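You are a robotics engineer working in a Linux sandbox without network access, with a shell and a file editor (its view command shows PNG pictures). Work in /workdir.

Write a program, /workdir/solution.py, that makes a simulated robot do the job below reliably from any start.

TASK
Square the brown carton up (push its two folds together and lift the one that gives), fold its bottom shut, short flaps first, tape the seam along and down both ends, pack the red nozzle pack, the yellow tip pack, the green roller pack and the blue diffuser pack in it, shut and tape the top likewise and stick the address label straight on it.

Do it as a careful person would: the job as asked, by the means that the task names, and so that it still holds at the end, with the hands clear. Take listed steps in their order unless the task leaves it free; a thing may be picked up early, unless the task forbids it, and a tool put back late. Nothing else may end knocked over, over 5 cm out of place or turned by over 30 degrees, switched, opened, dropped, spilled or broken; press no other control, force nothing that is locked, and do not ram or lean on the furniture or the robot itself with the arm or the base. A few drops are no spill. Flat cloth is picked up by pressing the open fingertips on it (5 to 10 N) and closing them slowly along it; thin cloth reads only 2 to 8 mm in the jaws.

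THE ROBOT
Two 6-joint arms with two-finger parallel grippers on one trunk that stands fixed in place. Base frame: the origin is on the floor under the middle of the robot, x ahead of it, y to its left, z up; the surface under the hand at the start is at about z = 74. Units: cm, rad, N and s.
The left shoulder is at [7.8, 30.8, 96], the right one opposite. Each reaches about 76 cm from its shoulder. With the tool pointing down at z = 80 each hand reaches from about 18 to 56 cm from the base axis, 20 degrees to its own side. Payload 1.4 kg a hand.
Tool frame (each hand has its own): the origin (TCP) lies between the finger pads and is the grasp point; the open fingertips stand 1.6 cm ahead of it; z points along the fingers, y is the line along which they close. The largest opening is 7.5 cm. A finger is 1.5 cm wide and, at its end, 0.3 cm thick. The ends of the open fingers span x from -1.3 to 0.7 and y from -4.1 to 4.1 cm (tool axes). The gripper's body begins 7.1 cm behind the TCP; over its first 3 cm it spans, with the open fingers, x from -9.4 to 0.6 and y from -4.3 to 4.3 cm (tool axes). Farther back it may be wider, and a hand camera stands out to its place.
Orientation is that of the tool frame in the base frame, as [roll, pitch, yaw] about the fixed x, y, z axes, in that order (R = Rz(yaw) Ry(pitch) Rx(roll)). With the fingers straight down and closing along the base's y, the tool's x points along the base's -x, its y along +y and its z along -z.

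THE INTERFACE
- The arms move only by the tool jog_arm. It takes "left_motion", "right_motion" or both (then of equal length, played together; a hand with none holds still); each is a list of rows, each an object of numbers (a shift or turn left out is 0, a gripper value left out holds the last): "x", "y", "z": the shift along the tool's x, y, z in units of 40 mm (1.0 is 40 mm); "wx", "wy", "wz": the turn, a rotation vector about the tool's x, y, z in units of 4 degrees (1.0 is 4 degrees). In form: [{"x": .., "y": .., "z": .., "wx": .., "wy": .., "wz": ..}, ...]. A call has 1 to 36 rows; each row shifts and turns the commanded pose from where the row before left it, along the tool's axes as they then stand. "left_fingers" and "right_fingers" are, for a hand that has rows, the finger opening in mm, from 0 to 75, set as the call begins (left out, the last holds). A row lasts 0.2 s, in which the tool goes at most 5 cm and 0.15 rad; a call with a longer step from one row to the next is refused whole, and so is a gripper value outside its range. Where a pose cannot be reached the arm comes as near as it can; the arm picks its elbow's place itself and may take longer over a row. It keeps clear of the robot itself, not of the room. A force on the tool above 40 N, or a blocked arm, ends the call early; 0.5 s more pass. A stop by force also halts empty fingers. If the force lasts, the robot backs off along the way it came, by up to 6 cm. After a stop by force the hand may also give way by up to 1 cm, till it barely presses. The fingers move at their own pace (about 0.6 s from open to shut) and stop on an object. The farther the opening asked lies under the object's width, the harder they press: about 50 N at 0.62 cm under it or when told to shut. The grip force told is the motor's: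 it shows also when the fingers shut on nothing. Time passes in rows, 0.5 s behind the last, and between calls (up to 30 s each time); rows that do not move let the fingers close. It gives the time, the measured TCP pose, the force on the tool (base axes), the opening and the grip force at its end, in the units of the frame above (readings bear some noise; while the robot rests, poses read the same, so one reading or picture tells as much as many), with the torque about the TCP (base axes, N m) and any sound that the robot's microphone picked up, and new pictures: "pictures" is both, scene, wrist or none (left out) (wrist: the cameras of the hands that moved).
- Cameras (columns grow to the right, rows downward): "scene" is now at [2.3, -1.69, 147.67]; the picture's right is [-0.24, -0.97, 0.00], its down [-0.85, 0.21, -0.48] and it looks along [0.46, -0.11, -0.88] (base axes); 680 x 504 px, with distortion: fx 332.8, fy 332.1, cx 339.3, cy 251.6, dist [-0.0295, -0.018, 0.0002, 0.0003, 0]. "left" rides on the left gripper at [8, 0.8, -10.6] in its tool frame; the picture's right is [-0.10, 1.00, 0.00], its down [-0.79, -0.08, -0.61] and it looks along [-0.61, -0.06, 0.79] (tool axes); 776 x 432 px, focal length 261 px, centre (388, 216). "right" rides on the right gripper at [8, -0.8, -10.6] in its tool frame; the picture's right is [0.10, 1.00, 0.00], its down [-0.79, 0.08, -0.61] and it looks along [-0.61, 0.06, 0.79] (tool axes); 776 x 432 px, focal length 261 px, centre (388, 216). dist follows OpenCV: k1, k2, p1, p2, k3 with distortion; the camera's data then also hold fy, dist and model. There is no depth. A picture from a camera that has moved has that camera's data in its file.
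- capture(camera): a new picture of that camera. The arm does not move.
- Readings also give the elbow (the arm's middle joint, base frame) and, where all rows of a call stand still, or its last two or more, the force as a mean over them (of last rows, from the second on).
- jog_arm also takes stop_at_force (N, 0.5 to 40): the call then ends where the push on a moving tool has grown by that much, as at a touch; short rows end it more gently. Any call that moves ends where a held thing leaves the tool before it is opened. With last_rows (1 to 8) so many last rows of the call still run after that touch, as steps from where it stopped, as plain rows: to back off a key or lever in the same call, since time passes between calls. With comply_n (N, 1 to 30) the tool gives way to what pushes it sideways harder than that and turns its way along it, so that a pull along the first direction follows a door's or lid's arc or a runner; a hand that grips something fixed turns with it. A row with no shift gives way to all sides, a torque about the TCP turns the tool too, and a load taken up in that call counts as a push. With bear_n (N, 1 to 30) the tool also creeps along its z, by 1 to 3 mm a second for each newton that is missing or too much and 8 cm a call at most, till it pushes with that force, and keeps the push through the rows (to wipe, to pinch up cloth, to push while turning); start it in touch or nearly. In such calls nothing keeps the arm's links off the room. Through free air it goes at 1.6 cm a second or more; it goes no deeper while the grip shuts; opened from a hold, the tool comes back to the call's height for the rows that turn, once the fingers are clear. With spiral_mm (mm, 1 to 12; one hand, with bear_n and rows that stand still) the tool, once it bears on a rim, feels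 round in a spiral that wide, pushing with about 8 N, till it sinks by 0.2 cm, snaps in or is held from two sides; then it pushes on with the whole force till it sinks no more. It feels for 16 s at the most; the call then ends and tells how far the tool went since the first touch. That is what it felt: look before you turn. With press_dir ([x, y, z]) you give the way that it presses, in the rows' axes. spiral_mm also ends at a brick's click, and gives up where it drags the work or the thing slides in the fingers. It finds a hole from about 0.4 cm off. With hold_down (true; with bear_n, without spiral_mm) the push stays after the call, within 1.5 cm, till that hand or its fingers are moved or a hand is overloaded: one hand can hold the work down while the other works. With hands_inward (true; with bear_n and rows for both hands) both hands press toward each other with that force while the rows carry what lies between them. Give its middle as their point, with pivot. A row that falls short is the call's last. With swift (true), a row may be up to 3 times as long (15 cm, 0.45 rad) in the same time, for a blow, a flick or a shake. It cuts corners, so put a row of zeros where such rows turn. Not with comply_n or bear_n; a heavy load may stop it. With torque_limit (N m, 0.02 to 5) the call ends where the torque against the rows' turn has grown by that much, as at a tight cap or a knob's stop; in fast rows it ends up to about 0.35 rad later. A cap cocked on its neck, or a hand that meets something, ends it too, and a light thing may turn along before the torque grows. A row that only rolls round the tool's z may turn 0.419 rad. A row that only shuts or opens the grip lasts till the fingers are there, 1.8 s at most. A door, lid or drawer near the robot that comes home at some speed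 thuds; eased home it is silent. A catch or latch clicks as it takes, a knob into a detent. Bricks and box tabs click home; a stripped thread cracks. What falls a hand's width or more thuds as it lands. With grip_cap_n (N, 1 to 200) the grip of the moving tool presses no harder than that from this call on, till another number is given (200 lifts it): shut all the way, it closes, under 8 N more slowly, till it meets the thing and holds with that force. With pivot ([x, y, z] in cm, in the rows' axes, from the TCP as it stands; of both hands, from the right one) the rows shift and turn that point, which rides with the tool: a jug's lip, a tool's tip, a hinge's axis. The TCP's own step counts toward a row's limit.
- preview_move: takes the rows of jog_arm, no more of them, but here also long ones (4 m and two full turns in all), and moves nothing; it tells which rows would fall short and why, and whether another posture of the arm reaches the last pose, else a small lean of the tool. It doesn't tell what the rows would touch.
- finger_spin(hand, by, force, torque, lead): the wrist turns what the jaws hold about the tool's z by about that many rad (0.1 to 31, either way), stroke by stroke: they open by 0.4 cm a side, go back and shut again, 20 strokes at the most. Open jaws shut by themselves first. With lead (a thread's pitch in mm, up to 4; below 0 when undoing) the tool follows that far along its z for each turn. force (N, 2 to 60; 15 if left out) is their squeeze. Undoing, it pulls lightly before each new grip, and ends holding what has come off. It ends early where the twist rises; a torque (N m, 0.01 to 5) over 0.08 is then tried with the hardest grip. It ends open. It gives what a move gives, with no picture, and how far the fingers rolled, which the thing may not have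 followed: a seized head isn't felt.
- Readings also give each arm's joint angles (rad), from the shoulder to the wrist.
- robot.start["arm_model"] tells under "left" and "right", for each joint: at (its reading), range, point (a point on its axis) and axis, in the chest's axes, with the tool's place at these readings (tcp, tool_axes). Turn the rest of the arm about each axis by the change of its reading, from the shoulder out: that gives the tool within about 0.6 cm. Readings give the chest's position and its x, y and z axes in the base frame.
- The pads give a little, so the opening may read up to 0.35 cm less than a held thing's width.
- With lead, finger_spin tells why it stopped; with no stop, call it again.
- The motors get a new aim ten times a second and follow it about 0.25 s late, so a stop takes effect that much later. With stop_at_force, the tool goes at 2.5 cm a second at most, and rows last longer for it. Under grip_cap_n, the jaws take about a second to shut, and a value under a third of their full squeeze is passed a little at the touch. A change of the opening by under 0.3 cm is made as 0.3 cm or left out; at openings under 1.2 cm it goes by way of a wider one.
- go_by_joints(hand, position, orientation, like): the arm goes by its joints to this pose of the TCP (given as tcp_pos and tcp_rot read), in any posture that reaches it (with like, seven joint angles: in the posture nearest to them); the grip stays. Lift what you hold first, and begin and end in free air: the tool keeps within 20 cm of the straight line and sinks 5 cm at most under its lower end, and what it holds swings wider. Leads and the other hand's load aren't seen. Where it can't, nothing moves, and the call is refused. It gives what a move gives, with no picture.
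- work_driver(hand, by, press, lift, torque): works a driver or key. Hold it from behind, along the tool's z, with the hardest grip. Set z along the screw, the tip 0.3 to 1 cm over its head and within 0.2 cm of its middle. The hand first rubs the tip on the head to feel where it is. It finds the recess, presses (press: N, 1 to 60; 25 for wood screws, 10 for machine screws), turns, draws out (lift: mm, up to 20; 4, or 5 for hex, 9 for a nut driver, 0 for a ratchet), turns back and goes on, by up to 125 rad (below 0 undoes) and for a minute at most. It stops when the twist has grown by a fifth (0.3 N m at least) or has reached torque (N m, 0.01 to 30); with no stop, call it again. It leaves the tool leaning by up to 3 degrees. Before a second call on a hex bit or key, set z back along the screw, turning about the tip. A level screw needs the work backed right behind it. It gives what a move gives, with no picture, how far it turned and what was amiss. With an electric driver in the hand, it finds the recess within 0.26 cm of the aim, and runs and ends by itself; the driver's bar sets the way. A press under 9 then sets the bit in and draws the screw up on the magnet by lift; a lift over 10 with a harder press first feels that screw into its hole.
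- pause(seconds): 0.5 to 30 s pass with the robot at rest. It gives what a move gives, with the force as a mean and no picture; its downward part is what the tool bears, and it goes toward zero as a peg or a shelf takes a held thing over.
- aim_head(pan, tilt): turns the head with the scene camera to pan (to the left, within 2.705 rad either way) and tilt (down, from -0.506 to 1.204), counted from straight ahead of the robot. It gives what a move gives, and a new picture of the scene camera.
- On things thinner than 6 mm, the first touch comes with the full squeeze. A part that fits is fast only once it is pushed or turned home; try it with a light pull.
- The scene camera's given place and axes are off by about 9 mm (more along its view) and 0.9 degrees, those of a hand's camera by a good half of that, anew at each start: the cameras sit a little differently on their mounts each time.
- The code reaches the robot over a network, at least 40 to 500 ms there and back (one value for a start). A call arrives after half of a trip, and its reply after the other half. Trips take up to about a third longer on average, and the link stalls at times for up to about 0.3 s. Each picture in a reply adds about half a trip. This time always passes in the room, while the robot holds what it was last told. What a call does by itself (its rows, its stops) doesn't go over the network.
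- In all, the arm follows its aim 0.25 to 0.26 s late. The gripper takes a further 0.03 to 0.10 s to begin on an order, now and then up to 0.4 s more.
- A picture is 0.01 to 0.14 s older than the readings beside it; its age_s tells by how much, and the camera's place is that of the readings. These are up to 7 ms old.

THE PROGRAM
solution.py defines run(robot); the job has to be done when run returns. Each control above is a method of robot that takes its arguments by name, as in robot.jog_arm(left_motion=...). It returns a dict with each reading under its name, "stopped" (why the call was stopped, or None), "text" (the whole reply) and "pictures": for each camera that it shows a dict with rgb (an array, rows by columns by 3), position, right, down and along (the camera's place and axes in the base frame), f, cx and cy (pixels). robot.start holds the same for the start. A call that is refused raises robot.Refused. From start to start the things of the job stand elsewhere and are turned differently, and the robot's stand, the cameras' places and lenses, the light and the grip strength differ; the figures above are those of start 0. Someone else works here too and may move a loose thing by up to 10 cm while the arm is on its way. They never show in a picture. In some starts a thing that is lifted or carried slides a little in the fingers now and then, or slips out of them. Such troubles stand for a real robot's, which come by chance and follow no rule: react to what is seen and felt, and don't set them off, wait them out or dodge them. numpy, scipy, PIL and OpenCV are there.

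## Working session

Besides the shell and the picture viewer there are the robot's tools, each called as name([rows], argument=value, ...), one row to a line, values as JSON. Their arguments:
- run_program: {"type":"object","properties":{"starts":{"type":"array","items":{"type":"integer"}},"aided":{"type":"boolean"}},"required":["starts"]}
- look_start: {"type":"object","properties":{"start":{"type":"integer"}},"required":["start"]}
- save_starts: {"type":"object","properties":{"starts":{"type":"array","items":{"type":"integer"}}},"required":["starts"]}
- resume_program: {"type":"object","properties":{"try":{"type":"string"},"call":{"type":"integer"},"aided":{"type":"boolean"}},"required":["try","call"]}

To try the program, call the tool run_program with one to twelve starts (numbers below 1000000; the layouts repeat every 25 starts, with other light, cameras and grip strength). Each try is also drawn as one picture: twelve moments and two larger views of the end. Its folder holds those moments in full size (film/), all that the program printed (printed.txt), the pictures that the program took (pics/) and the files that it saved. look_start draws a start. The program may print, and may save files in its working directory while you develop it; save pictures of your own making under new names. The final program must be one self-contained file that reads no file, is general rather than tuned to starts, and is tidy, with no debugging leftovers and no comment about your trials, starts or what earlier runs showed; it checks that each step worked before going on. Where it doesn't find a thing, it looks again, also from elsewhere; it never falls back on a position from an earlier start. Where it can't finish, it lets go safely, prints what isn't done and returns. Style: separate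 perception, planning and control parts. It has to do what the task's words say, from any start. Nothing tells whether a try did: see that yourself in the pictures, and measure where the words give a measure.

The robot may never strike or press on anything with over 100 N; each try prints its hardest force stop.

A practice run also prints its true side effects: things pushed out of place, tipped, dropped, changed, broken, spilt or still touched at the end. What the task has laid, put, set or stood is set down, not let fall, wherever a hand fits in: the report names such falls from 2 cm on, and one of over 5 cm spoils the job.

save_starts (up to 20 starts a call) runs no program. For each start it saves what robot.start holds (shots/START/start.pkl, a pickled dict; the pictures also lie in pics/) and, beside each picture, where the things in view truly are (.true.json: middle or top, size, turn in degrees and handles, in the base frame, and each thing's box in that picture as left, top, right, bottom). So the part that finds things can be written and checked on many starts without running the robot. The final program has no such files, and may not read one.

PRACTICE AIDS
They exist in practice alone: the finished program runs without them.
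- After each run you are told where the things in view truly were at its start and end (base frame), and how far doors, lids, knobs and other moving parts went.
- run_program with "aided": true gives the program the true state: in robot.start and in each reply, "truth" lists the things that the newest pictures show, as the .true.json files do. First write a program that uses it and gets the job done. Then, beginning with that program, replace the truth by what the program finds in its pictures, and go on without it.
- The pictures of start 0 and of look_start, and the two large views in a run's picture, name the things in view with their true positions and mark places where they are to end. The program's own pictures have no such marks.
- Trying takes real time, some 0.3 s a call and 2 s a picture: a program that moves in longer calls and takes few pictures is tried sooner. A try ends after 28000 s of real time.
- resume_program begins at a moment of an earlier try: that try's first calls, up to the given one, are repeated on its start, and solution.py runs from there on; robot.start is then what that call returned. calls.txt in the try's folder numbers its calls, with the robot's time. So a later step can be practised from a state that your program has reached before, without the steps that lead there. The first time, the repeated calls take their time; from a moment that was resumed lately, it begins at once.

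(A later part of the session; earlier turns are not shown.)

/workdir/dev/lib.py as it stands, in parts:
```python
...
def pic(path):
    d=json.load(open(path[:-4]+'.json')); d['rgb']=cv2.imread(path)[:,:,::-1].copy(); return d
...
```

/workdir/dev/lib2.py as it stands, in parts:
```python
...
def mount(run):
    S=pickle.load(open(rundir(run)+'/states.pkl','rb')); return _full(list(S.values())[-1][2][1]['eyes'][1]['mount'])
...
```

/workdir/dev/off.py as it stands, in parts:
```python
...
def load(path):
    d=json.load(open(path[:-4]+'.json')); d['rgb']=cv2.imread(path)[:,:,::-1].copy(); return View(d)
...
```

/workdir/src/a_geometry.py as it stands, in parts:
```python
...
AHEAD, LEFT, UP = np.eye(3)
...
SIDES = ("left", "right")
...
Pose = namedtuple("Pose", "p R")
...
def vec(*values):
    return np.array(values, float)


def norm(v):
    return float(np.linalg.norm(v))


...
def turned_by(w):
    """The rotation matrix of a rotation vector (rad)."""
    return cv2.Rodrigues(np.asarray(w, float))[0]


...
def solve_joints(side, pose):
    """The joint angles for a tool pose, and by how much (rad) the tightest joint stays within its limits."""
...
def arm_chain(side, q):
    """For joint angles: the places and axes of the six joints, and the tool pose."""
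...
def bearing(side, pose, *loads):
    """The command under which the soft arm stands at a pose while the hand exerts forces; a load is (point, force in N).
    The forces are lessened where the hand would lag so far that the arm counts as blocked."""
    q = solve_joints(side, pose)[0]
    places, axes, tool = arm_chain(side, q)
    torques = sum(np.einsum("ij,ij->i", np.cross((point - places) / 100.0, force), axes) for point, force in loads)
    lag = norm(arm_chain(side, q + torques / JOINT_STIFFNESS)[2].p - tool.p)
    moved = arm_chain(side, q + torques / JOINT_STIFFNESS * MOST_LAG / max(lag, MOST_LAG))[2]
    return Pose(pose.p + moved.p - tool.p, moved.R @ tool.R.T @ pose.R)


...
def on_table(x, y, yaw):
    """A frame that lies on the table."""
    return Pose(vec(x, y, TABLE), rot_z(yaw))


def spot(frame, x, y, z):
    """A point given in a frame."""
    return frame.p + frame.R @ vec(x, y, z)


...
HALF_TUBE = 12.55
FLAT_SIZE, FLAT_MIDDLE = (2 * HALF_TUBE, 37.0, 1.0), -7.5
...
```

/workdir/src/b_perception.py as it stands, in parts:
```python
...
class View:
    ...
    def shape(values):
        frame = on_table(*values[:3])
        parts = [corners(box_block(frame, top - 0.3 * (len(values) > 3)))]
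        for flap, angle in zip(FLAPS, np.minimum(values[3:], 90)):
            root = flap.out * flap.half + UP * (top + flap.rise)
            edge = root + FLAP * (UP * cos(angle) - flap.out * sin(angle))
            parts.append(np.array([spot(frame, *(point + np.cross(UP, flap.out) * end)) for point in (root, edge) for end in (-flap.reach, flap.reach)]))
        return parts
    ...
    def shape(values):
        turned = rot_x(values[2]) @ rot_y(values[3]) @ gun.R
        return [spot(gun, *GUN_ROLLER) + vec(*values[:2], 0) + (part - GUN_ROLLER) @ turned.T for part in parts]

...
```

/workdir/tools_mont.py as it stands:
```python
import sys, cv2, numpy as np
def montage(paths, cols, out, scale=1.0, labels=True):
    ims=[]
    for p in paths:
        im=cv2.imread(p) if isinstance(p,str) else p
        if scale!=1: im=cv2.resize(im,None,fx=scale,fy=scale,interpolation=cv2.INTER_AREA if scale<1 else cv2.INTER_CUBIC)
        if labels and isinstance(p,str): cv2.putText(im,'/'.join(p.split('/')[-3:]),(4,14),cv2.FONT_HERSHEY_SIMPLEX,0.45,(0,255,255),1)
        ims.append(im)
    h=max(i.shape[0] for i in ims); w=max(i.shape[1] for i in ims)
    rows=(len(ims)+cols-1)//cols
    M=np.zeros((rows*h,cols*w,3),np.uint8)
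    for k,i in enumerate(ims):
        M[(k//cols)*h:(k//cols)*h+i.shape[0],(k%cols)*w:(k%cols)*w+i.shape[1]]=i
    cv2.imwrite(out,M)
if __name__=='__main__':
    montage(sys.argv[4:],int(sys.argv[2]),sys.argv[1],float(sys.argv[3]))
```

```bash
cd /workdir; sed -n 1,260p src/b_perception.py
```

```text
# =====================================================================================================================
# Perception: colours as compared with the bare table, and known shapes fitted to their outlines.
# =====================================================================================================================

Fit = namedtuple("Fit", "values misfit seen")

# For each colour: the range of its hue and the strength from which a pixel counts as of that colour.
COLOURS = {"card": (-76, -36, 0.21), "red": (-30, 15, 0.4), "yellow": (-100, -71, 0.35), "green": (-170, -120, 0.3),
           "blue": (100, 155, 0.28), "gun": (-72, 15, 0.36), "tape": (-72, -40, 0.6)}
TOP_VIEW = np.stack(np.meshgrid(np.arange(15.0, 100.0, 0.2), np.arange(-90.0, 70.0, 0.2), indexing="ij"), axis=-1)


class View:
    """A picture with the camera that took it. Balls that cover the robot mark where things may be hidden."""

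    def __init__(self, picture, mount=np.zeros(6), hiding=()):
        axes = Rotation.from_matrix(np.column_stack([picture["right"], picture["down"], picture["along"]])).as_matrix()
        self.rgb = np.asarray(picture["rgb"])
        self.position = np.array(picture["position"], float) + axes @ mount[:3]
        self.R = axes @ turned_by(mount[3:])
        self.K = np.array([[picture["f"], 0, picture["cx"]], [0, picture.get("fy", picture["f"]), picture["cy"]], [0, 0, 1.0]])
        self.distortion = np.array(picture.get("dist", np.zeros(5)), float)
        self.hidden = np.zeros(self.rgb.shape[:2], np.uint8)
        for ball in hiding:
            depth = (ball[:3] - self.position) @ self.R[:, 2]
            if depth > 3.0:
                radius = self.K[0, 0] * (ball[3] + 1.5) * norm(ball[:3] - self.position) / depth ** 2
                cv2.circle(self.hidden, tuple(np.clip(self.project(ball[:3]), -9999, 9999).astype(int).tolist()), int(radius), 1, -1)

    def project(self, points):
        local = (np.asarray(points, float) - self.position) @ self.R
        x, y = (local[..., k] / np.maximum(local[..., 2], 0.1) for k in (0, 1))
        k1, k2, p1, p2, k3 = self.distortion
        r2 = np.minimum(x * x + y * y, 2.5)
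        gain = 1 + r2 * (k1 + r2 * (k2 + r2 * k3))
        bent = np.stack([x * gain + 2 * p1 * x * y + p2 * (r2 + 2 * x * x), y * gain + 2 * p2 * x * y + p1 * (r2 + 2 * y * y)], -1)
        return bent * np.diag(self.K)[:2] + self.K[:2, 2]

    def rays(self, pixels):
        pixels = np.asarray(pixels, float)
        flat = cv2.undistortPoints(pixels.reshape(-1, 1, 2), self.K, self.distortion).reshape(-1, 2)
        return (np.column_stack([flat, np.ones(len(flat))]) @ self.R.T).reshape(pixels.shape[:-1] + (3,))

    def at_height(self, pixels, z):
        rays = self.rays(pixels)
        return self.position + rays * ((z - self.position[2]) / np.minimum(rays[..., 2], -1e-3))[..., None]

    def sample(self, image, points):
        """An image's values where these points are seen; zero outside the picture."""
        pixels = self.project(points).astype(np.float32).reshape(-1, points.shape[-2], 2)
        values = cv2.remap(image.astype(np.float32), pixels[..., 0], pixels[..., 1], cv2.INTER_LINEAR)
        return values.reshape(points.shape[:-1] + image.shape[2:])

    def from_above(self, image, z):
        return self.sample(image, np.dstack([TOP_VIEW, np.full(TOP_VIEW.shape[:2], z)]))

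    def tones(self):
        """Hue, strength of colour and lightness of every pixel, as compared with the bare table."""
        logs = np.log(cv2.GaussianBlur(self.rgb.astype(np.float32), (0, 0), 0.6) + 4.0)
        rows, columns = np.mgrid[0:logs.shape[0]:6, 0:logs.shape[1]:6]
        x, y, _ = self.at_height(np.dstack([columns, rows]), TABLE).transpose(2, 0, 1)
        near = logs[rows, columns]
        grey = np.ptp(near, axis=2) < 0.3
        table = near[grey & (x > 35) & (x < 78) & (y > -55) & (y < 45)]
        table = table if len(table) > 100 else near[grey]
        table = table[table[:, 1] > np.percentile(table[:, 1], 75) - 0.45]
        red, green, blue = (logs - np.median(table, axis=0)).transpose(2, 0, 1)
        return np.degrees(np.arctan2(blue - green, red - green)), np.hypot(blue - green, red - green), green

    def coloured(self, colour):
        """How surely (0 to 1) each pixel is of a colour."""
        hue, strength, light = self.tones
        if colour == "white":
            return np.clip((light - 0.1) / 0.2, 0, 1) * (strength < 0.35)
        low, high, least = COLOURS[colour]
        return np.clip((strength / least - 0.6) / 0.8, 0, 1) * ((hue > low) & (hue < high) & (light > -1.8))

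    def evidence(self, *colours):
        """For each pixel: up to 1 where it has one of the colours, down to -1 where it shows something else."""
        evidence = 2 * np.max([self.coloured(colour) for colour in colours], axis=0) - 1
        return np.where(self.hidden, np.maximum(evidence, 0), evidence).astype(np.float32)

    def patches(self, mask, z, least, most):
        """Middles of the patches of a mask that cover between least and most square cm at a height, largest first."""
        count, names, stats, middles = cv2.connectedComponentsWithStats(mask.astype(np.uint8))
        found = []
        for k in range(1, count):
            p, right, below = self.at_height(middles[k] + vec(0, 0, 1, 0, 0, 1).reshape(3, 2), z)
            area = stats[k, cv2.CC_STAT_AREA] * norm(np.cross(right - p, below - p))
            if least < area < most:
                found.append((area, p))
        return [p for _, p in sorted(found, key=lambda patch: -patch[0])]


def fit_outline(view, evidence, shape, guesses, steps, margin=4.0):
    """Fits the values of a shape (values -> convex sets of points) so that its outline holds most of the evidence."""
    steps = np.asarray(steps, float)
    points = np.vstack([part for guess in guesses for part in shape(guess)])
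    pixels = view.project(points)
    border = margin * view.K[0, 0] / norm(points.mean(axis=0) - view.position)
    low = np.maximum(pixels.min(axis=0) - border, 0).astype(int)
    high = np.minimum(pixels.max(axis=0) + border, evidence.shape[::-1]).astype(int)
    if (high - low).min() < 8:
        return Fit(np.array(guesses[0], float), 1.0, 0.0)
    zoom = 360.0 / (high - low).max()
    field = cv2.resize(evidence[low[1]:high[1], low[0]:high[0]], None, fx=zoom, fy=zoom, interpolation=cv2.INTER_LINEAR)

    def outline(values):
        mask = np.zeros(field.shape, np.uint8)
        for part in shape(values):
            hull = cv2.convexHull(((view.project(part) - low + 0.5) * zoom - 0.5).astype(np.float32))
            cv2.fillConvexPoly(mask, np.round(np.clip(hull, -9999, 9999) * 16).astype(np.int32), 1, cv2.LINE_8, 4)
        return mask

    def held(values):
        return cv2.sumElems(cv2.copyTo(field, outline(values)))[0]

    first = np.array(max(guesses, key=held), float)
    size = max(outline(first).sum(), 1)
    best = np.zeros(len(steps))
    for reach in (1.0, -0.5, 0.25):
        simplex = best + np.vstack([0 * best, reach * np.eye(len(steps))])
        best = optimize.minimize(lambda u: 2e-4 * u @ u - held(first + u * steps) / size, best, method="Nelder-Mead",
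                                 options={"initial_simplex": simplex, "xatol": 0.03, "fatol": 1e-3, "maxfev": 70 * len(steps)}).x
    mask = outline(first + best * steps)
    inside, around = field[mask > 0], field[(cv2.distanceTransform(1 - mask, cv2.DIST_L2, 3) < 0.5 * zoom * border) & (mask == 0)]
    size = max(len(inside), 1)
    return Fit(first + best * steps, ((inside < -0.5).sum() + (around > 0.5).sum()) / size, (inside > 0.5).sum() / size)


def calibrate_head(pictures):
    """The scene camera's offset on its mount, from corners on the table that it sees at several poses of the head."""
    level = TABLE + 1.5
    views = [View(picture) for picture in pictures]
    tops = [view.from_above(cv2.cvtColor(view.rgb, cv2.COLOR_RGB2GRAY), level).astype(np.uint8) for view in views]
    region = (TOP_VIEW[..., 0] > 22) & (TOP_VIEW[..., 0] < 72) & (TOP_VIEW[..., 1] > -55) & (TOP_VIEW[..., 1] < 40)
    marks = cv2.goodFeaturesToTrack(tops[0], 120, 0.01, 8, mask=region.astype(np.uint8), blockSize=5)
    pixels, known = [], []
    for view, top in zip(views, tops):
        top = np.clip(top * (np.median(tops[0][region & (top > 0)]) / np.median(top[region & (top > 0)])), 0, 255).astype(np.uint8)
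        there, _, _ = cv2.calcOpticalFlowPyrLK(tops[0], top, marks, None, winSize=(17, 17), maxLevel=2)
        back, _, _ = cv2.calcOpticalFlowPyrLK(top, tops[0], there, None, winSize=(17, 17), maxLevel=2)
        pixels.append(view.project(np.column_stack([TOP_VIEW[0, 0] + 0.2 * there[:, 0, ::-1], np.full(len(marks), level)])))
        within = ((pixels[-1] > 12) & (pixels[-1] < vec(*view.rgb.shape[1::-1]) - 12)).all(axis=1)
        known.append(within & (np.linalg.norm(back - marks, axis=2)[:, 0] < 0.4))
    known = np.array(known, float)[..., None]

    def spread(values):
        return (values - (values * known).sum(axis=0) / np.maximum(known.sum(axis=0), 1)) * known / 0.06

    def misses(mount):
        mounted = [View(picture, mount) for picture in pictures]
        place, above = (np.array([view.at_height(seen, z)[:, :2] for view, seen in zip(mounted, pixels)]) for z in (level, level + 1))
        apart, slope = spread(place), spread(above - place)
        height = -(apart * slope).sum(axis=(0, 2)) / ((slope ** 2).sum(axis=(0, 2)) + 0.25)
        return np.r_[(apart + slope * height[:, None]).ravel(), height / 2.0, mount[:3] / 1.0, mount[3:] / 0.02]

    return optimize.least_squares(misses, np.zeros(6), loss="cauchy", x_scale=[1, 1, 1, 0.01, 0.01, 0.01]).x


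def find_table(view):
    """The table's top as a block, as far as it matters."""
    _, strength, light = view.tones
    bare = view.from_above((strength < 0.13) & (np.abs(light + 0.05) < 0.27), TABLE) > 0.5
    bare = cv2.morphologyEx((bare & (TOP_VIEW[..., 0] > 18.5) & (TOP_VIEW[..., 0] < 72)).astype(np.uint8), cv2.MORPH_OPEN, np.ones((7, 7)))
    count, names = cv2.connectedComponents(bare)
    before_robot = np.bincount(names[(TOP_VIEW[..., 0] > 40) & (np.abs(TOP_VIEW[..., 1] + 20) < 42)], minlength=count)
    (x, y), (depth, length), yaw = cv2.minAreaRect(TOP_VIEW[(names > 0) & (before_robot[names] > 250)].astype(np.float32))
    depth, length = (depth, length) if abs(wrap(yaw, 180)) < 45 else (length, depth)
    return block_on(on_table(x, y, wrap(yaw, 90)), (depth + 20.0, length, 0.0), x=10.0)


def find_leaflet(view, table):
    """A block over the leaflet that stands at the back of the table, or None."""
    _, strength, light = view.tones
    paper = view.from_above((strength > 0.07) & (strength < 0.25) & (light > 0.05), TABLE) > 0.5
    local = np.abs((TOP_VIEW - table.centre[:2]) @ table.R[:2, :2])
    paper &= (local[..., 1] < table.half[1]) & (TOP_VIEW[..., 0] > 55) & (TOP_VIEW[..., 0] < 90)
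    paper = cv2.morphologyEx(cv2.morphologyEx(paper.astype(np.uint8), cv2.MORPH_CLOSE, np.ones((15, 15))), cv2.MORPH_OPEN, np.ones((7, 7)))
    count, names, stats, _ = cv2.connectedComponentsWithStats(paper)
    wide = [k for k in range(1, count) if stats[k, cv2.CC_STAT_WIDTH] > 100]
    if not wide:
        return None
    sheet = names == max(wide, key=lambda k: stats[k, cv2.CC_STAT_AREA])
    columns = np.flatnonzero(sheet.any(axis=0))
    front = TOP_VIEW[sheet.argmax(axis=0)[columns], columns]
    lines = [(yaw, front @ rot_z(yaw)[:2, :2]) for yaw in range(-30, 31)]
    yaw, foot = max(((yaw, local[np.abs(local[:, 0] - depth) < 0.5]) for yaw, local in lines for depth in local[::8, 0]), key=lambda line: len(line[1]))
    x, y, _ = rot_z(yaw) @ vec(foot[:, 0].min(), (foot[:, 1].min() + foot[:, 1].max()) / 2, 0)
    return block_on(on_table(x, y, yaw), (20.0, max(np.ptp(foot[:, 1]), 42.0), 27.0), x=10.0)


def cylinder(middle, radius, half):
    around = np.radians(np.arange(0, 360, 20))
    return middle + np.vstack([np.column_stack([radius * np.cos(around), radius * np.sin(around), 0 * around + z]) for z in (-half, half)])


def flat_shape(values):
    return [corners(flat_block(on_table(*values)))]


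def tube_shape(values):
    """The carton lying as a tube; the fourth value is the angle at which its short walls stand."""
    frame, lean = on_table(*values[:3]), values[3]
    section = [(y + up * 15.0 * cos(180 - lean), up * (0.7 + 15.0 * sin(lean))) for y in (-HALF_LENGTH, HALF_LENGTH) for up in (0, 1)]
    return [np.array([spot(frame, x, y, z) for x in (-HALF_TUBE, HALF_TUBE) for y, z in section])]


def lying_shape(values):
    return [corners(block_on(on_table(*values), (BOTTOM_UP, 2 * HALF_LENGTH, 2 * HALF_WIDTH)))]


def standing_shape(top):
    """The carton with its upper flaps shutting at top; after its place come these flaps' angles."""
    def shape(values):
        frame = on_table(*values[:3])
        parts = [corners(box_block(frame, top - 0.3 * (len(values) > 3)))]
        for flap, angle in zip(FLAPS, np.minimum(values[3:], 90)):
            root = flap.out * flap.half + UP * (top + flap.rise)
            edge = root + FLAP * (UP * cos(angle) - flap.out * sin(angle))
            parts.append(np.array([spot(frame, *(point + np.cross(UP, flap.out) * end)) for point in (root, edge) for end in (-flap.reach, flap.reach)]))
        return parts
    return shape


def pack_shape(size):
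    return lambda values: [corners(block_on(on_table(*values), size))]


def label_shape(values):
    frame = on_table(*values)
    return [np.array([spot(frame, x * LABEL_LENGTH / 2, y * LABEL_WIDTH / 2, FEEDER_HEIGHT) for x in (-1, 1) for y in (-1, 1)])]


def gun_shape(values):
    frame = on_table(*values)
    parts = cylinder(GUN_ROLL, ROLL_RADIUS, TAPE_WIDTH / 2), corners(GUN_HANDLE)
    return [spot(frame, 0, 0, GUN_HEIGHT) + part @ frame.R.T for part in parts]


def search(view, evidence, shape, middles, yaws, more=(), more_steps=()):
    """The best fit of a shape whose first part is seen at one of the middles, in any of the yaws."""
    fits = []
    for middle in middles:
        guesses = []
        for yaw in yaws:
            centre = shape((0.0, 0.0, yaw, *more))[0].mean(axis=0)
            guesses.append((*(view.at_height(view.project(middle), centre[2]) - centre)[:2], yaw, *more))
        fits.append(fit_outline(view, evidence, shape, guesses, (1.0, 1.0, 5.0, *more_steps)))
    return min(fits, key=lambda fit: fit.misfit, default=Fit(None, 1.0, 0.0))


def card_middles(view, table):
    card = cv2.morphologyEx((view.coloured("card") > 0.5).astype(np.uint8), cv2.MORPH_CLOSE, np.ones((5, 5)))
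    return [p for p in view.patches(card, TABLE + 5.0, 250, 2500) if within(table, p, -5.0)][:2]
```

```bash
cd /workdir; cat dev/lib.py | head -80; cat pc.py; cat runs/114_start9/pics/013_left.json; python3 - <<'E'
import cv2,glob,numpy as np
fs=sorted(glob.glob('runs/114_start9/pics/*_left.png'))[1:]
ims=[cv2.resize(cv2.imread(f),None,fx=.55,fy=.55) for f in fs]
cv2.imwrite('v/m.png',np.vstack([np.hstack(ims[i:i+3]) for i in range(0,12,3)]))
E
```

```text
import sys,json,pickle,glob,os,time
sys.path.insert(0,'/workdir')
from tools_mont import montage
for f in ('a_geometry','b_perception','c_planning','c_poses'): exec(open(f'/workdir/src/{f}.py').read())
np.set_printoptions(precision=2,suppress=True,linewidth=170)
def pic(path):
    d=json.load(open(path[:-4]+'.json')); d['rgb']=cv2.imread(path)[:,:,::-1].copy(); return d
def truth(s):
    d={}
    for c in ['scene','right','left']:
        for t in json.load(open(f'/workdir/shots/{s}/pics/000_{c}.true.json'))['things']: d[t['name']]=t
    return d
def overlay(v,parts,k=3,pad=25,im=None):
    im=cv2.resize(v.rgb[:,:,::-1].copy(),None,fx=k,fy=k,interpolation=cv2.INTER_CUBIC)
    for p in parts:
        h=cv2.convexHull(((v.project(p)+.5)*k-.5).astype(np.float32)); cv2.polylines(im,[np.round(h*8).astype(np.int32)],True,(255,255,0),1,cv2.LINE_AA,3)
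    P=v.project(np.vstack(parts)); a=np.maximum(P.min(0)-pad,0).astype(int)*k; b=(P.max(0)+pad).astype(int)*k
    return im[a[1]:b[1],a[0]:b[0]]
def load_state(run,key):
    def full(x):
        if not isinstance(x, tuple): return x
        if x[0] == "@form": return globals()[x[1][0]](*x[1][1]) if len(x[1]) > 1 else globals()[x[1][0]]
        if x[0] == "@nt": return globals()[x[1]](*[full(v) for v in x[2]])
        if x[0] == "@np": return np.array(x[1], float).reshape(x[2])
        if x[0] == "@dict": return {k: full(v) for k, v in x[1].items()}
        return {"@list": list, "@tuple": tuple}[x[0]](full(v) for v in x[1])
    st=full(pickle.load(open(f'/workdir/runs/{run}/states.pkl','rb'))[key][2]); b=Bench(); vars(b).update(st['bench']); return b,st['job']
#!/usr/bin/env python3
# usage: pc.py run_dir cols scale x0,y0,x1,y1|- call [call...]   (pictures by the number of the call)
import sys,glob,cv2,re
from tools_mont import montage
def picture_file(d,call):
    calls=[int(l.split()[0][1:]) for l in open(d+'/trace.txt') if l.startswith('#') and ' PIC' in l]
    fs=[f for f in sorted(glob.glob(d+'/pics/*.png'),key=lambda f:int(f.split('/')[-1].split('_')[0])) if not f.split('/')[-1].startswith('000')]
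    return fs[calls.index(call)-len(calls)]
if __name__=='__main__':
    d=sorted(glob.glob('/workdir/runs/'+sys.argv[1]+'*'),key=len)[0]
    ims=[]
    for c in sys.argv[5:]:
        f=picture_file(d,int(c)); im=cv2.imread(f)
        if 'scene' not in f: im=cv2.rotate(im,cv2.ROTATE_180)
        if sys.argv[4]!='-':
            x0,y0,x1,y1=map(int,sys.argv[4].split(',')); im=im[y0:y1,x0:x1]
        k=float(sys.argv[3]); im=cv2.resize(im,None,fx=k,fy=k,interpolation=cv2.INTER_CUBIC if k>1 else cv2.INTER_AREA)
        cv2.putText(im,'#'+c,(4,14),cv2.FONT_HERSHEY_SIMPLEX,0.45,(0,255,255),1); ims.append(im)
    montage(ims,int(sys.argv[2]),'/workdir/v/m.png')
{"position": [44.58, 3.33, 89.77], "right": [0.9915, 0.1279, 0.022], "down": [-0.0138, -0.0647, 0.9979], "along": [0.129, -0.9896, -0.0624], "f": 261.2, "cx": 388.0, "cy": 216.0, "age_s": 0.112}
```

View /workdir/v/m.png

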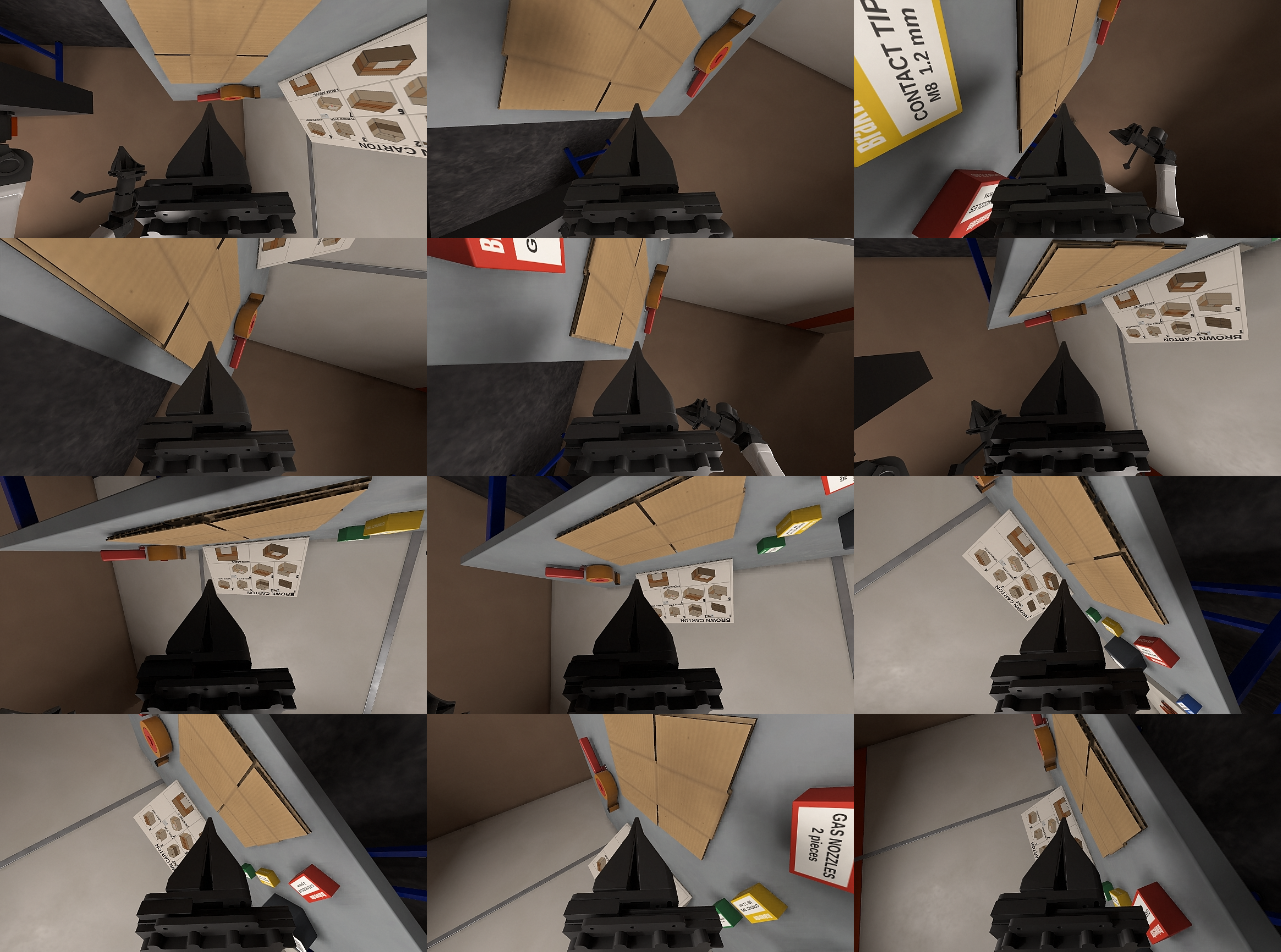

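```bash
cd /workdir; sed -n 260,474p src/b_perception.py
```

```text
def find_flat_carton(view, table):
    """The flat carton; the slots between its flaps tell its two ends apart."""
    fit = search(view, view.evidence("card"), flat_shape, card_middles(view, table), range(0, 180, 10))
    if fit.values is None:
        return fit
    frame = on_table(*fit.values)

    def slot(y):
        lines = np.array([[spot(frame, x * end, y + d, 1.0) for x in np.arange(6.0, 12.0, 0.5) for end in (-1, 1)] for d in np.arange(-1, 1.1, 0.2)])
        return view.sample(view.tones[2], lines).mean(axis=1).min()

    if slot(FLAT_MIDDLE - 3.5) < slot(FLAT_MIDDLE + 3.5):
        return fit._replace(values=vec(*spot(frame, 0, 2 * FLAT_MIDDLE, 0)[:2], wrap(fit.values[2] + 180)))
    return fit._replace(values=vec(*fit.values[:2], wrap(fit.values[2])))


def filled_in(mask):
    """A mask with each of its patches made convex."""
    filled = np.zeros(mask.shape, np.uint8)
    for contour in cv2.findContours(mask.astype(np.uint8), cv2.RETR_EXTERNAL, cv2.CHAIN_APPROX_SIMPLE)[0]:
        cv2.fillConvexPoly(filled, cv2.convexHull(contour), 1)
    return filled


def pack_evidence(view, name):
    """A pack's colour and the white print that borders on it, as evidence and as a mask."""
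    colour, white = view.coloured(name) > 0.5, view.coloured("white") > 0.5
    _, prints, stats, _ = cv2.connectedComponentsWithStats(white.astype(np.uint8))
    beside = np.unique(prints[white & (cv2.dilate(colour.astype(np.uint8), np.ones((5, 5))) > 0)])
    white = np.isin(prints, beside[stats[beside, cv2.CC_STAT_AREA] < 2 * colour.sum()])
    filled = filled_in(cv2.morphologyEx((colour | white).astype(np.uint8), cv2.MORPH_CLOSE, np.ones((3, 3))))
    return np.maximum(view.evidence(name), 2.0 * (white | cv2.erode(filled, np.ones((3, 3)))) - 1).astype(np.float32), filled


def find_pack(view, name, table, taken=(), fallen=False):
    """A pack on the table, outside the blocks that other things take; the fit's values are a Pack. One that has fallen may
    stand on a side, and then fits less well, since its print is in the shade."""
    evidence, filled = pack_evidence(view, name)
    middles = [p for p in view.patches(filled, TABLE + 2.0, 8, 140) if within(table, p) and clearance(np.r_[p, 0][None], taken) > 0]
    length, width, height = flat = PACKS[name]
    sizes = (flat, (length, height, width), (width, height, length)) if fallen else (flat,)
    fits = {size: search(view, evidence, pack_shape(size), middles[:3], range(0, 180, 12)) for size in sizes}
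    size = min(fits, key=lambda size: fits[size].misfit + 0.05 * (size != flat))
    values, misfit, seen = fits[size]
    return Fit(Pack(*on_table(*values), size), misfit / (1 if size == flat else 3), seen) if middles else fits[size]


def shows_inside(view, name, box):
    """Whether a pack shows on the floor of the open box."""
    return any(within(box_block(box, 0), p, -1.0) for p in view.patches(pack_evidence(view, name)[1], TABLE + 3.0, 5, 140))


def find_gun(view, table):
    middles = [p for p in view.patches(filled_in(view.coloured("tape") > 0.5), TABLE + GUN_HEIGHT, 60, 250) if within(table, p)]
    return search(view, view.evidence("gun"), gun_shape, middles[:3], range(-180, 180, 8))


def label_evidence(view):
    bright = cv2.morphologyEx(np.clip((view.tones[2] + 0.4) / 0.6, 0, 1), cv2.MORPH_CLOSE, np.ones((5, 5)))
    return 2 * bright.astype(np.float32) - 1


def find_label(view, table):
    """The label: a white patch with the dark feeder around it."""
    white = cv2.morphologyEx((view.coloured("white") > 0.5).astype(np.uint8), cv2.MORPH_CLOSE, np.ones((5, 5)))
    middles = [p for p in view.patches(white, TABLE + FEEDER_HEIGHT, 50, 130) if within(table, p)]
    return search(view, label_evidence(view), label_shape, middles[:4], range(-80, 81, 10))


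# A state of the carton: its shape, the expected further values of that shape, the block that it takes at a frame, and a
# height at which its ends are firm enough to be squeezed.
Form = namedtuple("Form", "shape more solid firm others standing", defaults=[8.8, (), False])
FLAT = Form(flat_shape, (), flat_block)
LYING = Form(lying_shape, (), lambda frame: block_on(frame, (BOTTOM_UP, 2 * HALF_LENGTH, 2 * HALF_WIDTH)))


def tube_form(lean):
    over = -SHORT_WALL * cos(lean)
    size = 2 * HALF_TUBE, 2 * HALF_LENGTH + abs(over), 0.7 + SHORT_WALL * sin(lean)
    return Form(tube_shape, (lean,), lambda frame: block_on(frame, size, y=over / 2), others=((45.0,), (65.0,), (90.0,)))


def standing_form(top, folded=0):
    """The standing box with so many of its upper flaps folded."""
    rests = np.array([flap.rest for flap in FLAPS])
    angles, stages = rests * (np.arange(4) < folded), np.vstack([np.tri(5, 4, -1), (0, 1, 0, 0), (1, 1, 0, 1)])
    return Form(standing_shape(top), tuple(angles), lambda frame: box_block(frame, top + FLAP * cos(min(angles))), 0.8 * top - 2.1, tuple(rests * stages), True)


def shut_form(top):
    return Form(standing_shape(top), (), lambda frame: box_block(frame, top), 0.8 * top - 2.1, (), True)


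def trusted(fit):
    return fit.misfit < 0.14 and fit.seen > 0.45


def find_carton(view, table, form, near):
    """The carton in a form, where it is expected or else anywhere."""
    card = cv2.morphologyEx((view.coloured("card") > 0.5).astype(np.uint8), cv2.MORPH_CLOSE, np.ones((3, 3)))
    holes = np.zeros(card.shape, np.uint8)
    cv2.drawContours(holes, cv2.findContours(card, cv2.RETR_EXTERNAL, cv2.CHAIN_APPROX_SIMPLE)[0], -1, 1, -1)
    evidence = np.maximum(view.evidence("card"), 2.0 * cv2.erode(holes, np.ones((3, 3))) - 1).astype(np.float32)
    evidence[cv2.dilate(view.coloured("tape").astype(np.float32), np.ones((3, 3))) > 0.9] = 0.0
    steps, yaw = (10.0,) * len(form.more), yaw_of(near.R)

    def fitted(place, *choices):
        return fit_outline(view, evidence, form.shape, [(*place, *more) for more in choices], (1.0, 1.0, 4.0, *steps))

    fit = fitted((*near.p[:2], yaw), form.more, *form.others)
    if form is FLAT:
        return fit if trusted(fit) else find_flat_carton(view, table)
    if not trusted(fit) or fit.misfit > 0.025:
        anywhere = search(view, evidence, form.shape, card_middles(view, table), yaw + np.arange(-80, 90, 10), form.more, steps)
        fit = anywhere if not trusted(fit) or trusted(anywhere) and anywhere.misfit < 0.6 * fit.misfit else fit
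    return fitted(fit.values[:3], *form.others) if form.others and trusted(fit) else fit


def find_pack_below(view, name, near):
    """A pack as a hand's camera sees it, between the dark fingers."""
    evidence, _ = pack_evidence(view, name)
    evidence = np.where(view.tones[2] < -1.0, np.maximum(evidence, 0), evidence)
    guesses = [(near.p[0] + x, near.p[1] + y, yaw_of(near.R)) for x in (-1.5, 0, 1.5) for y in (-1.5, 0, 1.5)]
    return fit_outline(view, evidence, pack_shape(near.size), guesses, (0.7, 0.7, 5.0), 2.0)


def find_roller(view, gun):
    """The gun in the hand, near a pose; the first two values tell how far its roller is off along x and y."""
    strip = np.vstack([cylinder(GUN_ROLLER, ROLLER_RADIUS, TAPE_WIDTH / 2), [(7.5, -2.2, z) for z in (-2.4, 2.4)]])
    parts = strip, cylinder(GUN_ROLL, ROLL_RADIUS, TAPE_WIDTH / 2), corners(GUN_HANDLE)

    def shape(values):
        turned = rot_x(values[2]) @ rot_y(values[3]) @ gun.R
        return [spot(gun, *GUN_ROLLER) + vec(*values[:2], 0) + (part - GUN_ROLLER) @ turned.T for part in parts]

    guesses = [(x, y, 0, 0) for x in (-2, 0, 2) for y in (-2, 0, 2)]
    return fit_outline(view, view.evidence("gun"), shape, guesses, (0.8, 0.8, 3.0, 3.0), 1.5)


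def find_roller_end(view, box, place):
    """The roller on the box's top, near a place in the box's frame, by its black end; the values tell how far it is off."""
    disc = cylinder(np.zeros(3), 0.7, 0.0)[:18:2] @ rot_y(90).T
    offsets = np.array([(x, y, 0.0) for x in np.arange(-2.5, 2.55, 0.1) for y in np.arange(-1.6, 1.7, 0.2)])
    on, *beyond = (view.sample(view.tones[2], box.p + (place + offsets[:, None] + disc - AHEAD * out) @ box.R.T).mean(axis=1)
                   for out in (2.7, 3.8, 4.4, 5.0))
    contrast = np.min(beyond, axis=0) - on - 0.05 * np.linalg.norm(offsets, axis=1)
    return Fit(offsets[contrast.argmax()], 0.0, contrast.max())


def find_flap_gap(view, box, hinge):
    """The dark gap between the long flaps that have sprung back, from a hand above it; the values are its middle and width."""
    across = np.arange(-7.0, 7.01, 0.1)
    points = box.p + np.array([[(x, y, hinge + 4.6) for x in across] for y in np.arange(2.0, 9.6, 0.25)]) @ box.R.T
    light = np.sort(view.sample(np.log(view.rgb[..., 0] + 10.0), points), axis=0)[:15].mean(axis=0)
    rise = np.convolve(light, np.r_[np.ones(6), 0, -np.ones(6)] / 6, "same")
    first, last = max(((a, b) for a in range(10, 115) for b in range(a + 15, min(a + 80, 131))), key=lambda edges: rise[edges[1]] - rise[edges[0]])
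    return Fit(vec((across[first] + across[last]) / 2, across[last] - across[first]), 0.0, min(rise[last], -rise[first]))


def top_face(view, solid):
    """What the top of a box shows: its "open" inside, a "taped" seam or "plain" card."""
    _, strength, light = view.tones
    lines = np.array([[solid.centre + solid.R @ (solid.half * (x, y, 1)) for y in np.linspace(-0.7, 0.7, 15)] for x in np.linspace(-0.7, 0.7, 15)])
    if np.median(view.sample(light, lines)) < -0.25:
        return "open"
    strips = np.median(view.sample(strength, lines), axis=1)
    return "taped" if np.sort(strips[3:-3])[-3] > 1.3 * np.median(strips) else "plain"


def taped_share(view, box, top):
    """How much of the seam shows tape on both of its sides, and how far (up to 4 cm) the tape runs down the end that faces the robot."""
    hue, strength, _ = view.tones
    redness = strength * np.cos(np.radians(hue))

    def redder(points, beside):
        return view.sample(redness, np.array(points)) > 1.18 * np.median(view.sample(redness, np.array(beside)))

    along = np.arange(-10.5, 10.6, 0.5)
    seam = redder([[spot(box, x, y, top) for y in along] for x in (-0.8, 0.8)], [[spot(box, x, y, top) for y in along] for x in (-6, 6)])
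    down = np.arange(0.5, 4.1, 0.5)
    end = redder([[spot(box, 0, HALF_LENGTH, top - z) for z in down]], [[spot(box, x, HALF_LENGTH, top - z) for z in down] for x in (-5.5, 5.5)])
    return seam.all(axis=0).mean(), 0.5 * end.sum()


def find_stuck_label(view, box):
    """The label on the box's top; the values are its place and yaw."""
    def shape(values):
        return [label_shape(values)[0] + UP * (UPRIGHT - FEEDER_HEIGHT)]

    white = cv2.morphologyEx(view.coloured("white"), cv2.MORPH_CLOSE, np.ones((5, 5)))
    guesses = [(*spot(box, x, y, 0)[:2], yaw_of(box.R) - 90 + turn) for x in (-2, 0, 2) for y in (-3, 0, 3) for turn in (-20, 0, 20)]
    return fit_outline(view, (2 * white - 1).astype(np.float32), shape, guesses, (0.7, 0.7, 4.0), 2.0)


class Bench:
    """Where the things were last seen. Packs that are not yet in the box are loose; those on the table have a place."""

    def __init__(self):
        self.table = self.label = self.gun = self.carton = None
        self.form, self.leaflet, self.packs, self.loose = FLAT, [], {}, list(PACKS)

    def solid(self):
        return self.form.solid(self.carton)

    def fixtures(self, *without):
        return [*self.leaflet, feeder_block(self.label)] + [label_block(self.label)] * ("label" not in without)

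    def blocks(self, *without):
        """The blocks that all things take, but for those named."""
        if self.carton is None:
            return [block((60.0, 0.0, TABLE + 5.0), 0.0, (80.0, 180.0, 10.0))]
        things = {"carton": [self.solid()], "gun": gun_blocks(self.gun) if self.gun else [],
                  **{name: [pack_block(pack)] for name, pack in self.packs.items()}}
        return self.fixtures() + [part for name, parts in things.items() if name not in without for part in parts]
```

```bash
cd /workdir/dev; cat > t_cal.py <<'E'
from lib import *
import pickle
run=sys.argv[1]
log=pickle.load(open(f'/workdir/runs/{run}/log.pkl','rb'))
for n,name,chain,reply,aim in log[:3]+log[-1:]:
    if reply.get('truth'):
        T=reply['truth']; print(n,name,type(T)); 
        for t in (T if isinstance(T,list) else T.values()): print(t)
        break
print(log[20][3].keys())
E
python3 t_cal.py 114_start9 | cut -c1-300
```

```text
1 jog_arm <class 'list'>
{'name': 'brown carton', 'centre': [49.3, -23.9, 74.2], 'size': [22.0, 10.1, 0.4], 'yaw': -88.0, 'tilt': 0, 'foot_top_z': [74.0, 74.3]}
{'name': 'red nozzle pack', 'centre': [42.9, -2.6, 75.5], 'size': [8.0, 5.4, 3.0], 'yaw': 29.0, 'tilt': 0, 'foot_top_z': [74.0, 77.0]}
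{'name': 'brown carton inside', 'top': [44.8, -24.0, 81.8], 'size': [20.8, 13.8], 'yaw': -88.0}
{'name': 'yellow tip pack', 'centre': [59.0, -1.7, 75.4], 'size': [6.2, 4.2, 2.8], 'yaw': -5.0, 'tilt': 0, 'foot_top_z': [74.0, 76.8]}
{'name': 'green roller pack', 'centre': [70.2, -3.0, 75.6], 'size': [4.6, 4.6, 3.2], 'yaw': 174.0, 'tilt': 0, 'foot_top_z': [74.0, 77.2]}
{'name': 'blue diffuser pack', 'centre': [42.8, 22.8, 75.5], 'size': [7.2, 3.6, 3.0], 'yaw': 62.0, 'tilt': 0, 'foot_top_z': [74.0, 77.0]}
{'name': 'address label', 'centre': [58.0, 14.9, 81.5], 'size': [7.6, 11.4, 0.0], 'yaw': -103.0, 'tilt': 0, 'foot_top_z': [81.4, 81.6]}
{'name': 'brown carton back bottom flap', 'centre': [40.8, -39.1, 75.1], 'handles': [[38.0, -42.8, 75.1]], 'moves': 'turns', 'axis': [0.03, -1.0, 0.0], 'pivot': [44.7, -39.0, 75.1], 'now': 0.0, 'shut_open': [90.0, 0.0]}
{'name': 'brown carton back wall', 'centre': [49.7, -38.9, 75.1], 'moves': 'turns', 'axis': [-1.0, -0.03, 0.0], 'pivot': [50.1, -49.9, 74.9], 'now': 178.0, 'shut_open': [90.0, 0.0]}
{'name': 'brown carton front bottom flap', 'centre': [40.4, -24.2, 74.2], 'handles': [[37.3, -20.7, 74.2]], 'moves': 'turns', 'axis': [-0.03, 1.0, 0.0], 'pivot': [44.2, -24.0, 74.2], 'now': 0.0, 'shut_open': [90.0, 0.0]}
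{'name': 'brown carton left bottom flap', 'centre': [40.7, -20.6, 74.8], 'handles': [[37.8, -23.1, 74.9]], 'moves': 'turns', 'axis': [0.03, -1.0, 0.03], 'pivot': [44.5, -20.5, 74.8], 'now': 0.0, 'shut_open': [90.0, 0.0]}
dict_keys(['stopped', 'text', 'taken', 'truth'])
```

```bash
cd /workdir/dev; cat > t_cal.py <<'E'
from lib import *
TRUE={9:(49.3,-23.9,-88),20:(51.5,-17.5,-90),2:(45.6,-16.2,-69),14:(49.0,-18.9,-79)}
def model(fr,top=1.15):
    a,b=FLAT_MIDDLE-18.5,FLAT_MIDDLE+18.5
    P=[];N=[]
    for y in np.arange(a+1.5,b-1.4,1.0):
        for s in(-1,1): P.append(spot(fr,s*HALF_TUBE,y,top)); N.append(fr.R[:,0]*s)
    for x in np.arange(-11,11.1,1.0):
        for y,s in((a,-1),(b,1)): P.append(spot(fr,x,y,top)); N.append(fr.R[:,1]*s)
    return np.array(P),np.array(N)
def moved(d,side,pose,true,mount):
    # picture whose camera rides on the true pose
    M=true.R@pose.R.T; e=dict(d)
    e['position']=true.p+M@(np.array(d['position'])-pose.p)
    for k in('right','down','along'): e[k]=M@np.array(d[k])
    return e
def toolpose(d,side):
    s=1 if side=='left' else -1
    Rc=Rotation.from_matrix(np.column_stack([d['right'],d['down'],d['along']])).as_matrix()
    Rt=Rotation.from_matrix(np.column_stack([(-.1*s,1,0),(-.79,-.08*s,-.61),(-.61,-.06*s,.79)])).as_matrix()
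    R=Rc@Rt.T
    return Pose(np.array(d['position'])-R@vec(8,.8*s,-10.6),R)
class Cam:
    def __init__(s,p,R,f): s.p,s.R,s.f=p,R,f
    def project(s,P):
        l=(P-s.p)@s.R; return l[...,:2]/np.maximum(l[...,2:],.1)*s.f+vec(388,216)
def edges(cam,card,P,N,reach):
    u=cam.project(P); t=cam.project(P+np.cross(UP,N)*.2)-u; t/=np.linalg.norm(t,axis=1)[:,None]
    n=np.c_[-t[:,1],t[:,0]]; n*=np.sign(((cam.project(P+N*.2)-u)*n).sum(1))[:,None]
    s=np.arange(-reach,reach+.01,.5)
    L=(u[:,None]+n[:,None]*s[None,:,None]).astype(np.float32)
    v=cv2.remap(card,L[...,0],L[...,1],cv2.INTER_LINEAR,borderValue=np.nan)
    g=v[:,:-4]-v[:,4:]
    g=np.nan_to_num(g,nan=-9)
    k=g.argmax(1); w=np.maximum(g-.5*g.max(1)[:,None],0)*(np.abs(np.arange(g.shape[1])-k[:,None])<5)
    off=(w*s[2:-2]).sum(1)/np.maximum(w.sum(1),1e-6)
    hit=u+n*off[:,None]
    ok=(g.max(1)>.25)&(hit>6).all(1)&(hit<vec(770,426)).all(1)&~((hit[:,1]>175)&(np.abs(hit[:,0]-388)<25+(hit[:,1]-175)*.7))
    return ok,hit,n
def load(st,side):
    out=[]
    for f in sorted(glob.glob(f'/workdir/runs/114_start{st}/pics/*_{side}.png'))[1:]:
        d=pic(f); rgb=cv2.GaussianBlur(d['rgb'].astype(np.float32),(0,0),.7)
        card=np.clip((rgb[...,0]-rgb[...,2])/70,0,1).astype(np.float32)
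        pose=toolpose(d,side); Rc=Rotation.from_matrix(np.column_stack([d['right'],d['down'],d['along']])).as_matrix()
        out.append(dict(f=f,card=card,pose=pose,q=solve_joints(side,pose)[0],Rc=pose.R.T@Rc,pc=pose.R.T@(np.array(d['position'])-pose.p),foc=d['f'],rgb=d['rgb']))
    return out
def cam_of(s,side,dq,mount,extra=None):
    a,b=arm_chain(side,s['q'])[2],arm_chain(side,s['q']+dq)[2]
    T=Pose(s['pose'].p+b.p-a.p,b.R@a.R.T@s['pose'].R)
    return Cam(T.p+T.R@(s['pc']+mount[:3]),T.R@turned_by(mount[3:])@s['Rc'],s['foc'])
def grav(side,q):
    places,axes,tool=arm_chain(side,q)
    com=tool.p-tool.R[:,2]*10+tool.R[:,0]*1
    t=np.einsum('ij,ij->i',np.cross((com-places)/100,-UP*9),axes)
    t[:3]+=np.einsum('ij,ij->i',np.cross((places[3]-places[:3])/100,-UP*12),axes[:3])
    return t
if __name__=='__main__':
  for st,(x,y,yaw) in TRUE.items():
    fr=on_table(x,y,yaw+90); P,N=model(fr)
    for side in SIDES:
        S=load(st,side)
        for s in S: s['g']=grav(side,s['q'])
        for name,pri in(('mount',np.r_[[1e-5]*6,[1]*3,[.1]*3,[1e-6]*6]),('joints',np.r_[[.05]*6,[.3]*3,[.006]*3,[1e-6]*6]),('j+g',np.r_[[.05]*6,[.3]*3,[.006]*3,[.003]*3,[.03]*3])):
            v=np.zeros(18)
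            for reach in(30,20,12,8,6):
                E=[edges(cam_of(s,side,v[:6]+v[12:]*s['g'],v[6:12]),s['card'],P,N,reach) for s in S]
                def res(v):
                    return np.concatenate([((cam_of(s,side,v[:6]+v[12:]*s['g'],v[6:12]).project(P[ok])-hit[ok])*n[ok]).sum(1)/4 for s,(ok,hit,n) in zip(S,E)]+[v/pri])
                v=optimize.least_squares(res,v,loss='soft_l1',f_scale=.5,x_scale=pri).x
            r=res(v)[:-18]*4
            print(st,side,name,'n',len(r),'med %.2f'%np.median(np.abs(r)),'dq',np.degrees(v[:6]).round(1),'mount',v[6:9],np.degrees(v[9:12]).round(1),np.degrees(v[12:]) if name=='j+g' else '')
        if st==9 and side=='left':
            ims=[]
            for s in S:
                im=s['rgb'][:,:,::-1].copy()
                for c,col in((cam_of(s,side,0*v[:6],0*v[:6]),(0,0,255)),(cam_of(s,side,v[:6]+v[12:]*s['g'],v[6:12]),(0,255,0))):
                    for u in c.project(P): cv2.circle(im,tuple(np.clip(u,-99,999).astype(int).tolist()),2,col,-1)
                ims.append(cv2.resize(im[:300],None,fx=.6,fy=.6,interpolation=cv2.INTER_AREA))
            cv2.imwrite('/workdir/v/m.png',np.vstack([np.hstack(ims[i:i+3]) for i in range(0,12,3)]))
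E
time python3 t_cal.py
```

```text
9 left mount n 445 med 2.12 dq [ 0. -0. -0. -0. -0. -0.] mount [0.33 1.88 1.19] [ 4.3 -3.4 -3.4] 
9 left joints n 883 med 1.62 dq [ 1.5 -0.2  1.2 -4.6  0.8  1.8] mount [-0.08  0.31 -0.99] [ 0.   0.5 -0.1] 
9 left j+g n 917 med 1.03 dq [ 1.6 -2.2  0.7 -3.5  1.   2.3] mount [ 0.05  0.5  -1.04] [ 0.2  0.5 -0.1] [-0.    0.19 -0.05  0.17  0.12 -0.08]
9 right mount n 574 med 2.78 dq [-0. -0. -0. -0. -0.  0.] mount [-0.36  0.8   0.89] [-0.4 -1.6  3.2] 
9 right joints n 782 med 1.40 dq [-0.9 -0.5  0.5 -1.5 -1.8  3.3] mount [0.48 0.12 0.62] [-0.  -0.9 -0. ] 
9 right j+g n 787 med 1.18 dq [-0.9 -0.2  0.4 -1.8 -1.8  3.3] mount [0.29 0.04 0.35] [-0.1 -0.8  0. ] [ 0.    0.02  0.05 -0.31 -0.92  0.23]
20 left mount n 398 med 2.27 dq [ 0.  0. -0. -0.  0.  0.] mount [ 2.21 -1.25  0.83] [-2.2 -8.1 -1.5] 
20 left joints n 841 med 1.65 dq [ 1.4 -1.   3.  -7.1 -0.2 -1.8] mount [-0.29 -0.09 -0.92] [ 0.1 -0.3  0. ] 
20 left j+g n 900 med 0.97 dq [ 1.4 -2.4  1.5 -4.9  0.  -1.1] mount [ 0.32 -0.17 -1.06] [ 0.  -0.6  0. ] [ 0.    0.19 -0.02 -0.17  0.26  1.34]
20 right mount n 705 med 2.37 dq [-0.  0.  0.  0.  0.  0.] mount [-0.27  0.47  0.24] [-0.4 -0.8  3.4] 
20 right joints n 779 med 1.17 dq [-0.   0.1 -0.7  1.2  0.6  3.1] mount [-0.49 -0.18  0.3 ] [-0.5 -0.6  0.1] 
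20 right j+g n 783 med 1.11 dq [-0.   1.8 -1.2  0.5  0.6  3.2] mount [-0.65 -0.18  0.07] [-0.5 -0.4  0.1] [-0.   -0.14  0.1  -0.55 -1.46  1.3 ]
2 left mount n 239 med 1.80 dq [-0. -0. -0.  0. -0.  0.] mount [-0.5  -0.61  2.02] [-3.2  3.9  0.3] 
2 left joints n 728 med 1.09 dq [-1.9  2.4 -2.8  5.  -2.1  0.3] mount [-0.68  0.25  0.2 ] [ 0.5  0.8 -0. ] 
2 left j+g n 739 med 0.93 dq [-1.8  2.2 -3.9  5.8 -2.1  0.6] mount [-0.42 -0.12  0.75] [0.  0.7 0. ] [-0.   -0.03  0.16  0.29  1.65  0.92]
2 right mount n 340 med 1.44 dq [-0.  0.  0.  0.  0.  0.] mount [-0.46  0.21 -0.07] [-2.4 -0.4  4.3] 
2 right joints n 819 med 1.23 dq [ 1.6  0.2 -0.  -0.5  4.1  5.9] mount [-0.33  0.09 -0.75] [-0.1  1.1 -0. ] 
2 right j+g n 815 med 1.11 dq [ 1.6 -0.5  0.3 -0.5  4.2  5.9] mount [-0.39  0.11 -0.78] [-0.1  1.1 -0. ] [-0.    0.1  -0.03  0.09  0.2   1.46]
14 left mount n 404 med 2.31 dq [-0.  0.  0.  0.  0. -0.] mount [-0.33  1.36 -0.43] [1.4 1.7 4.4] 
14 left joints n 751 med 1.01 dq [-0.3  1.5 -1.6  2.5  1.1 -2.1] mount [-0.79 -0.01  0.85] [ 0.1 -0.3  0. ] 
14 left j+g n 783 med 1.05 dq [-0.1  0.5 -2.3  2.7  1.3 -2.1] mount [-0.62 -0.02  0.94] [ 0.  -0.4  0. ] [-0.    0.09  0.06  0.68  0.58 -0.52]
14 right mount n 458 med 2.15 dq [-0.  0.  0.  0. -0.  0.] mount [ 0.25  0.49 -0.62] [-1.8  0.8  6.3] 
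14 right joints n 722 med 1.64 dq [-0.6  0.1 -1.6  3.6 -1.9  3.9] mount [ 0.12 -0.06  0.23] [ 0.3 -0.5  0. ] 
14 right j+g n 725 med 1.29 dq [-1.   2.8 -3.4  3.6 -2.1  3.8] mount [ 0.09 -0.09 -0.25] [ 0.3 -0.6  0. ] [ 0.   -0.19  0.19 -0.55 -0.87  0.24]
real	0m17.808s
user	0m33.239s
sys	0m0.131s
```

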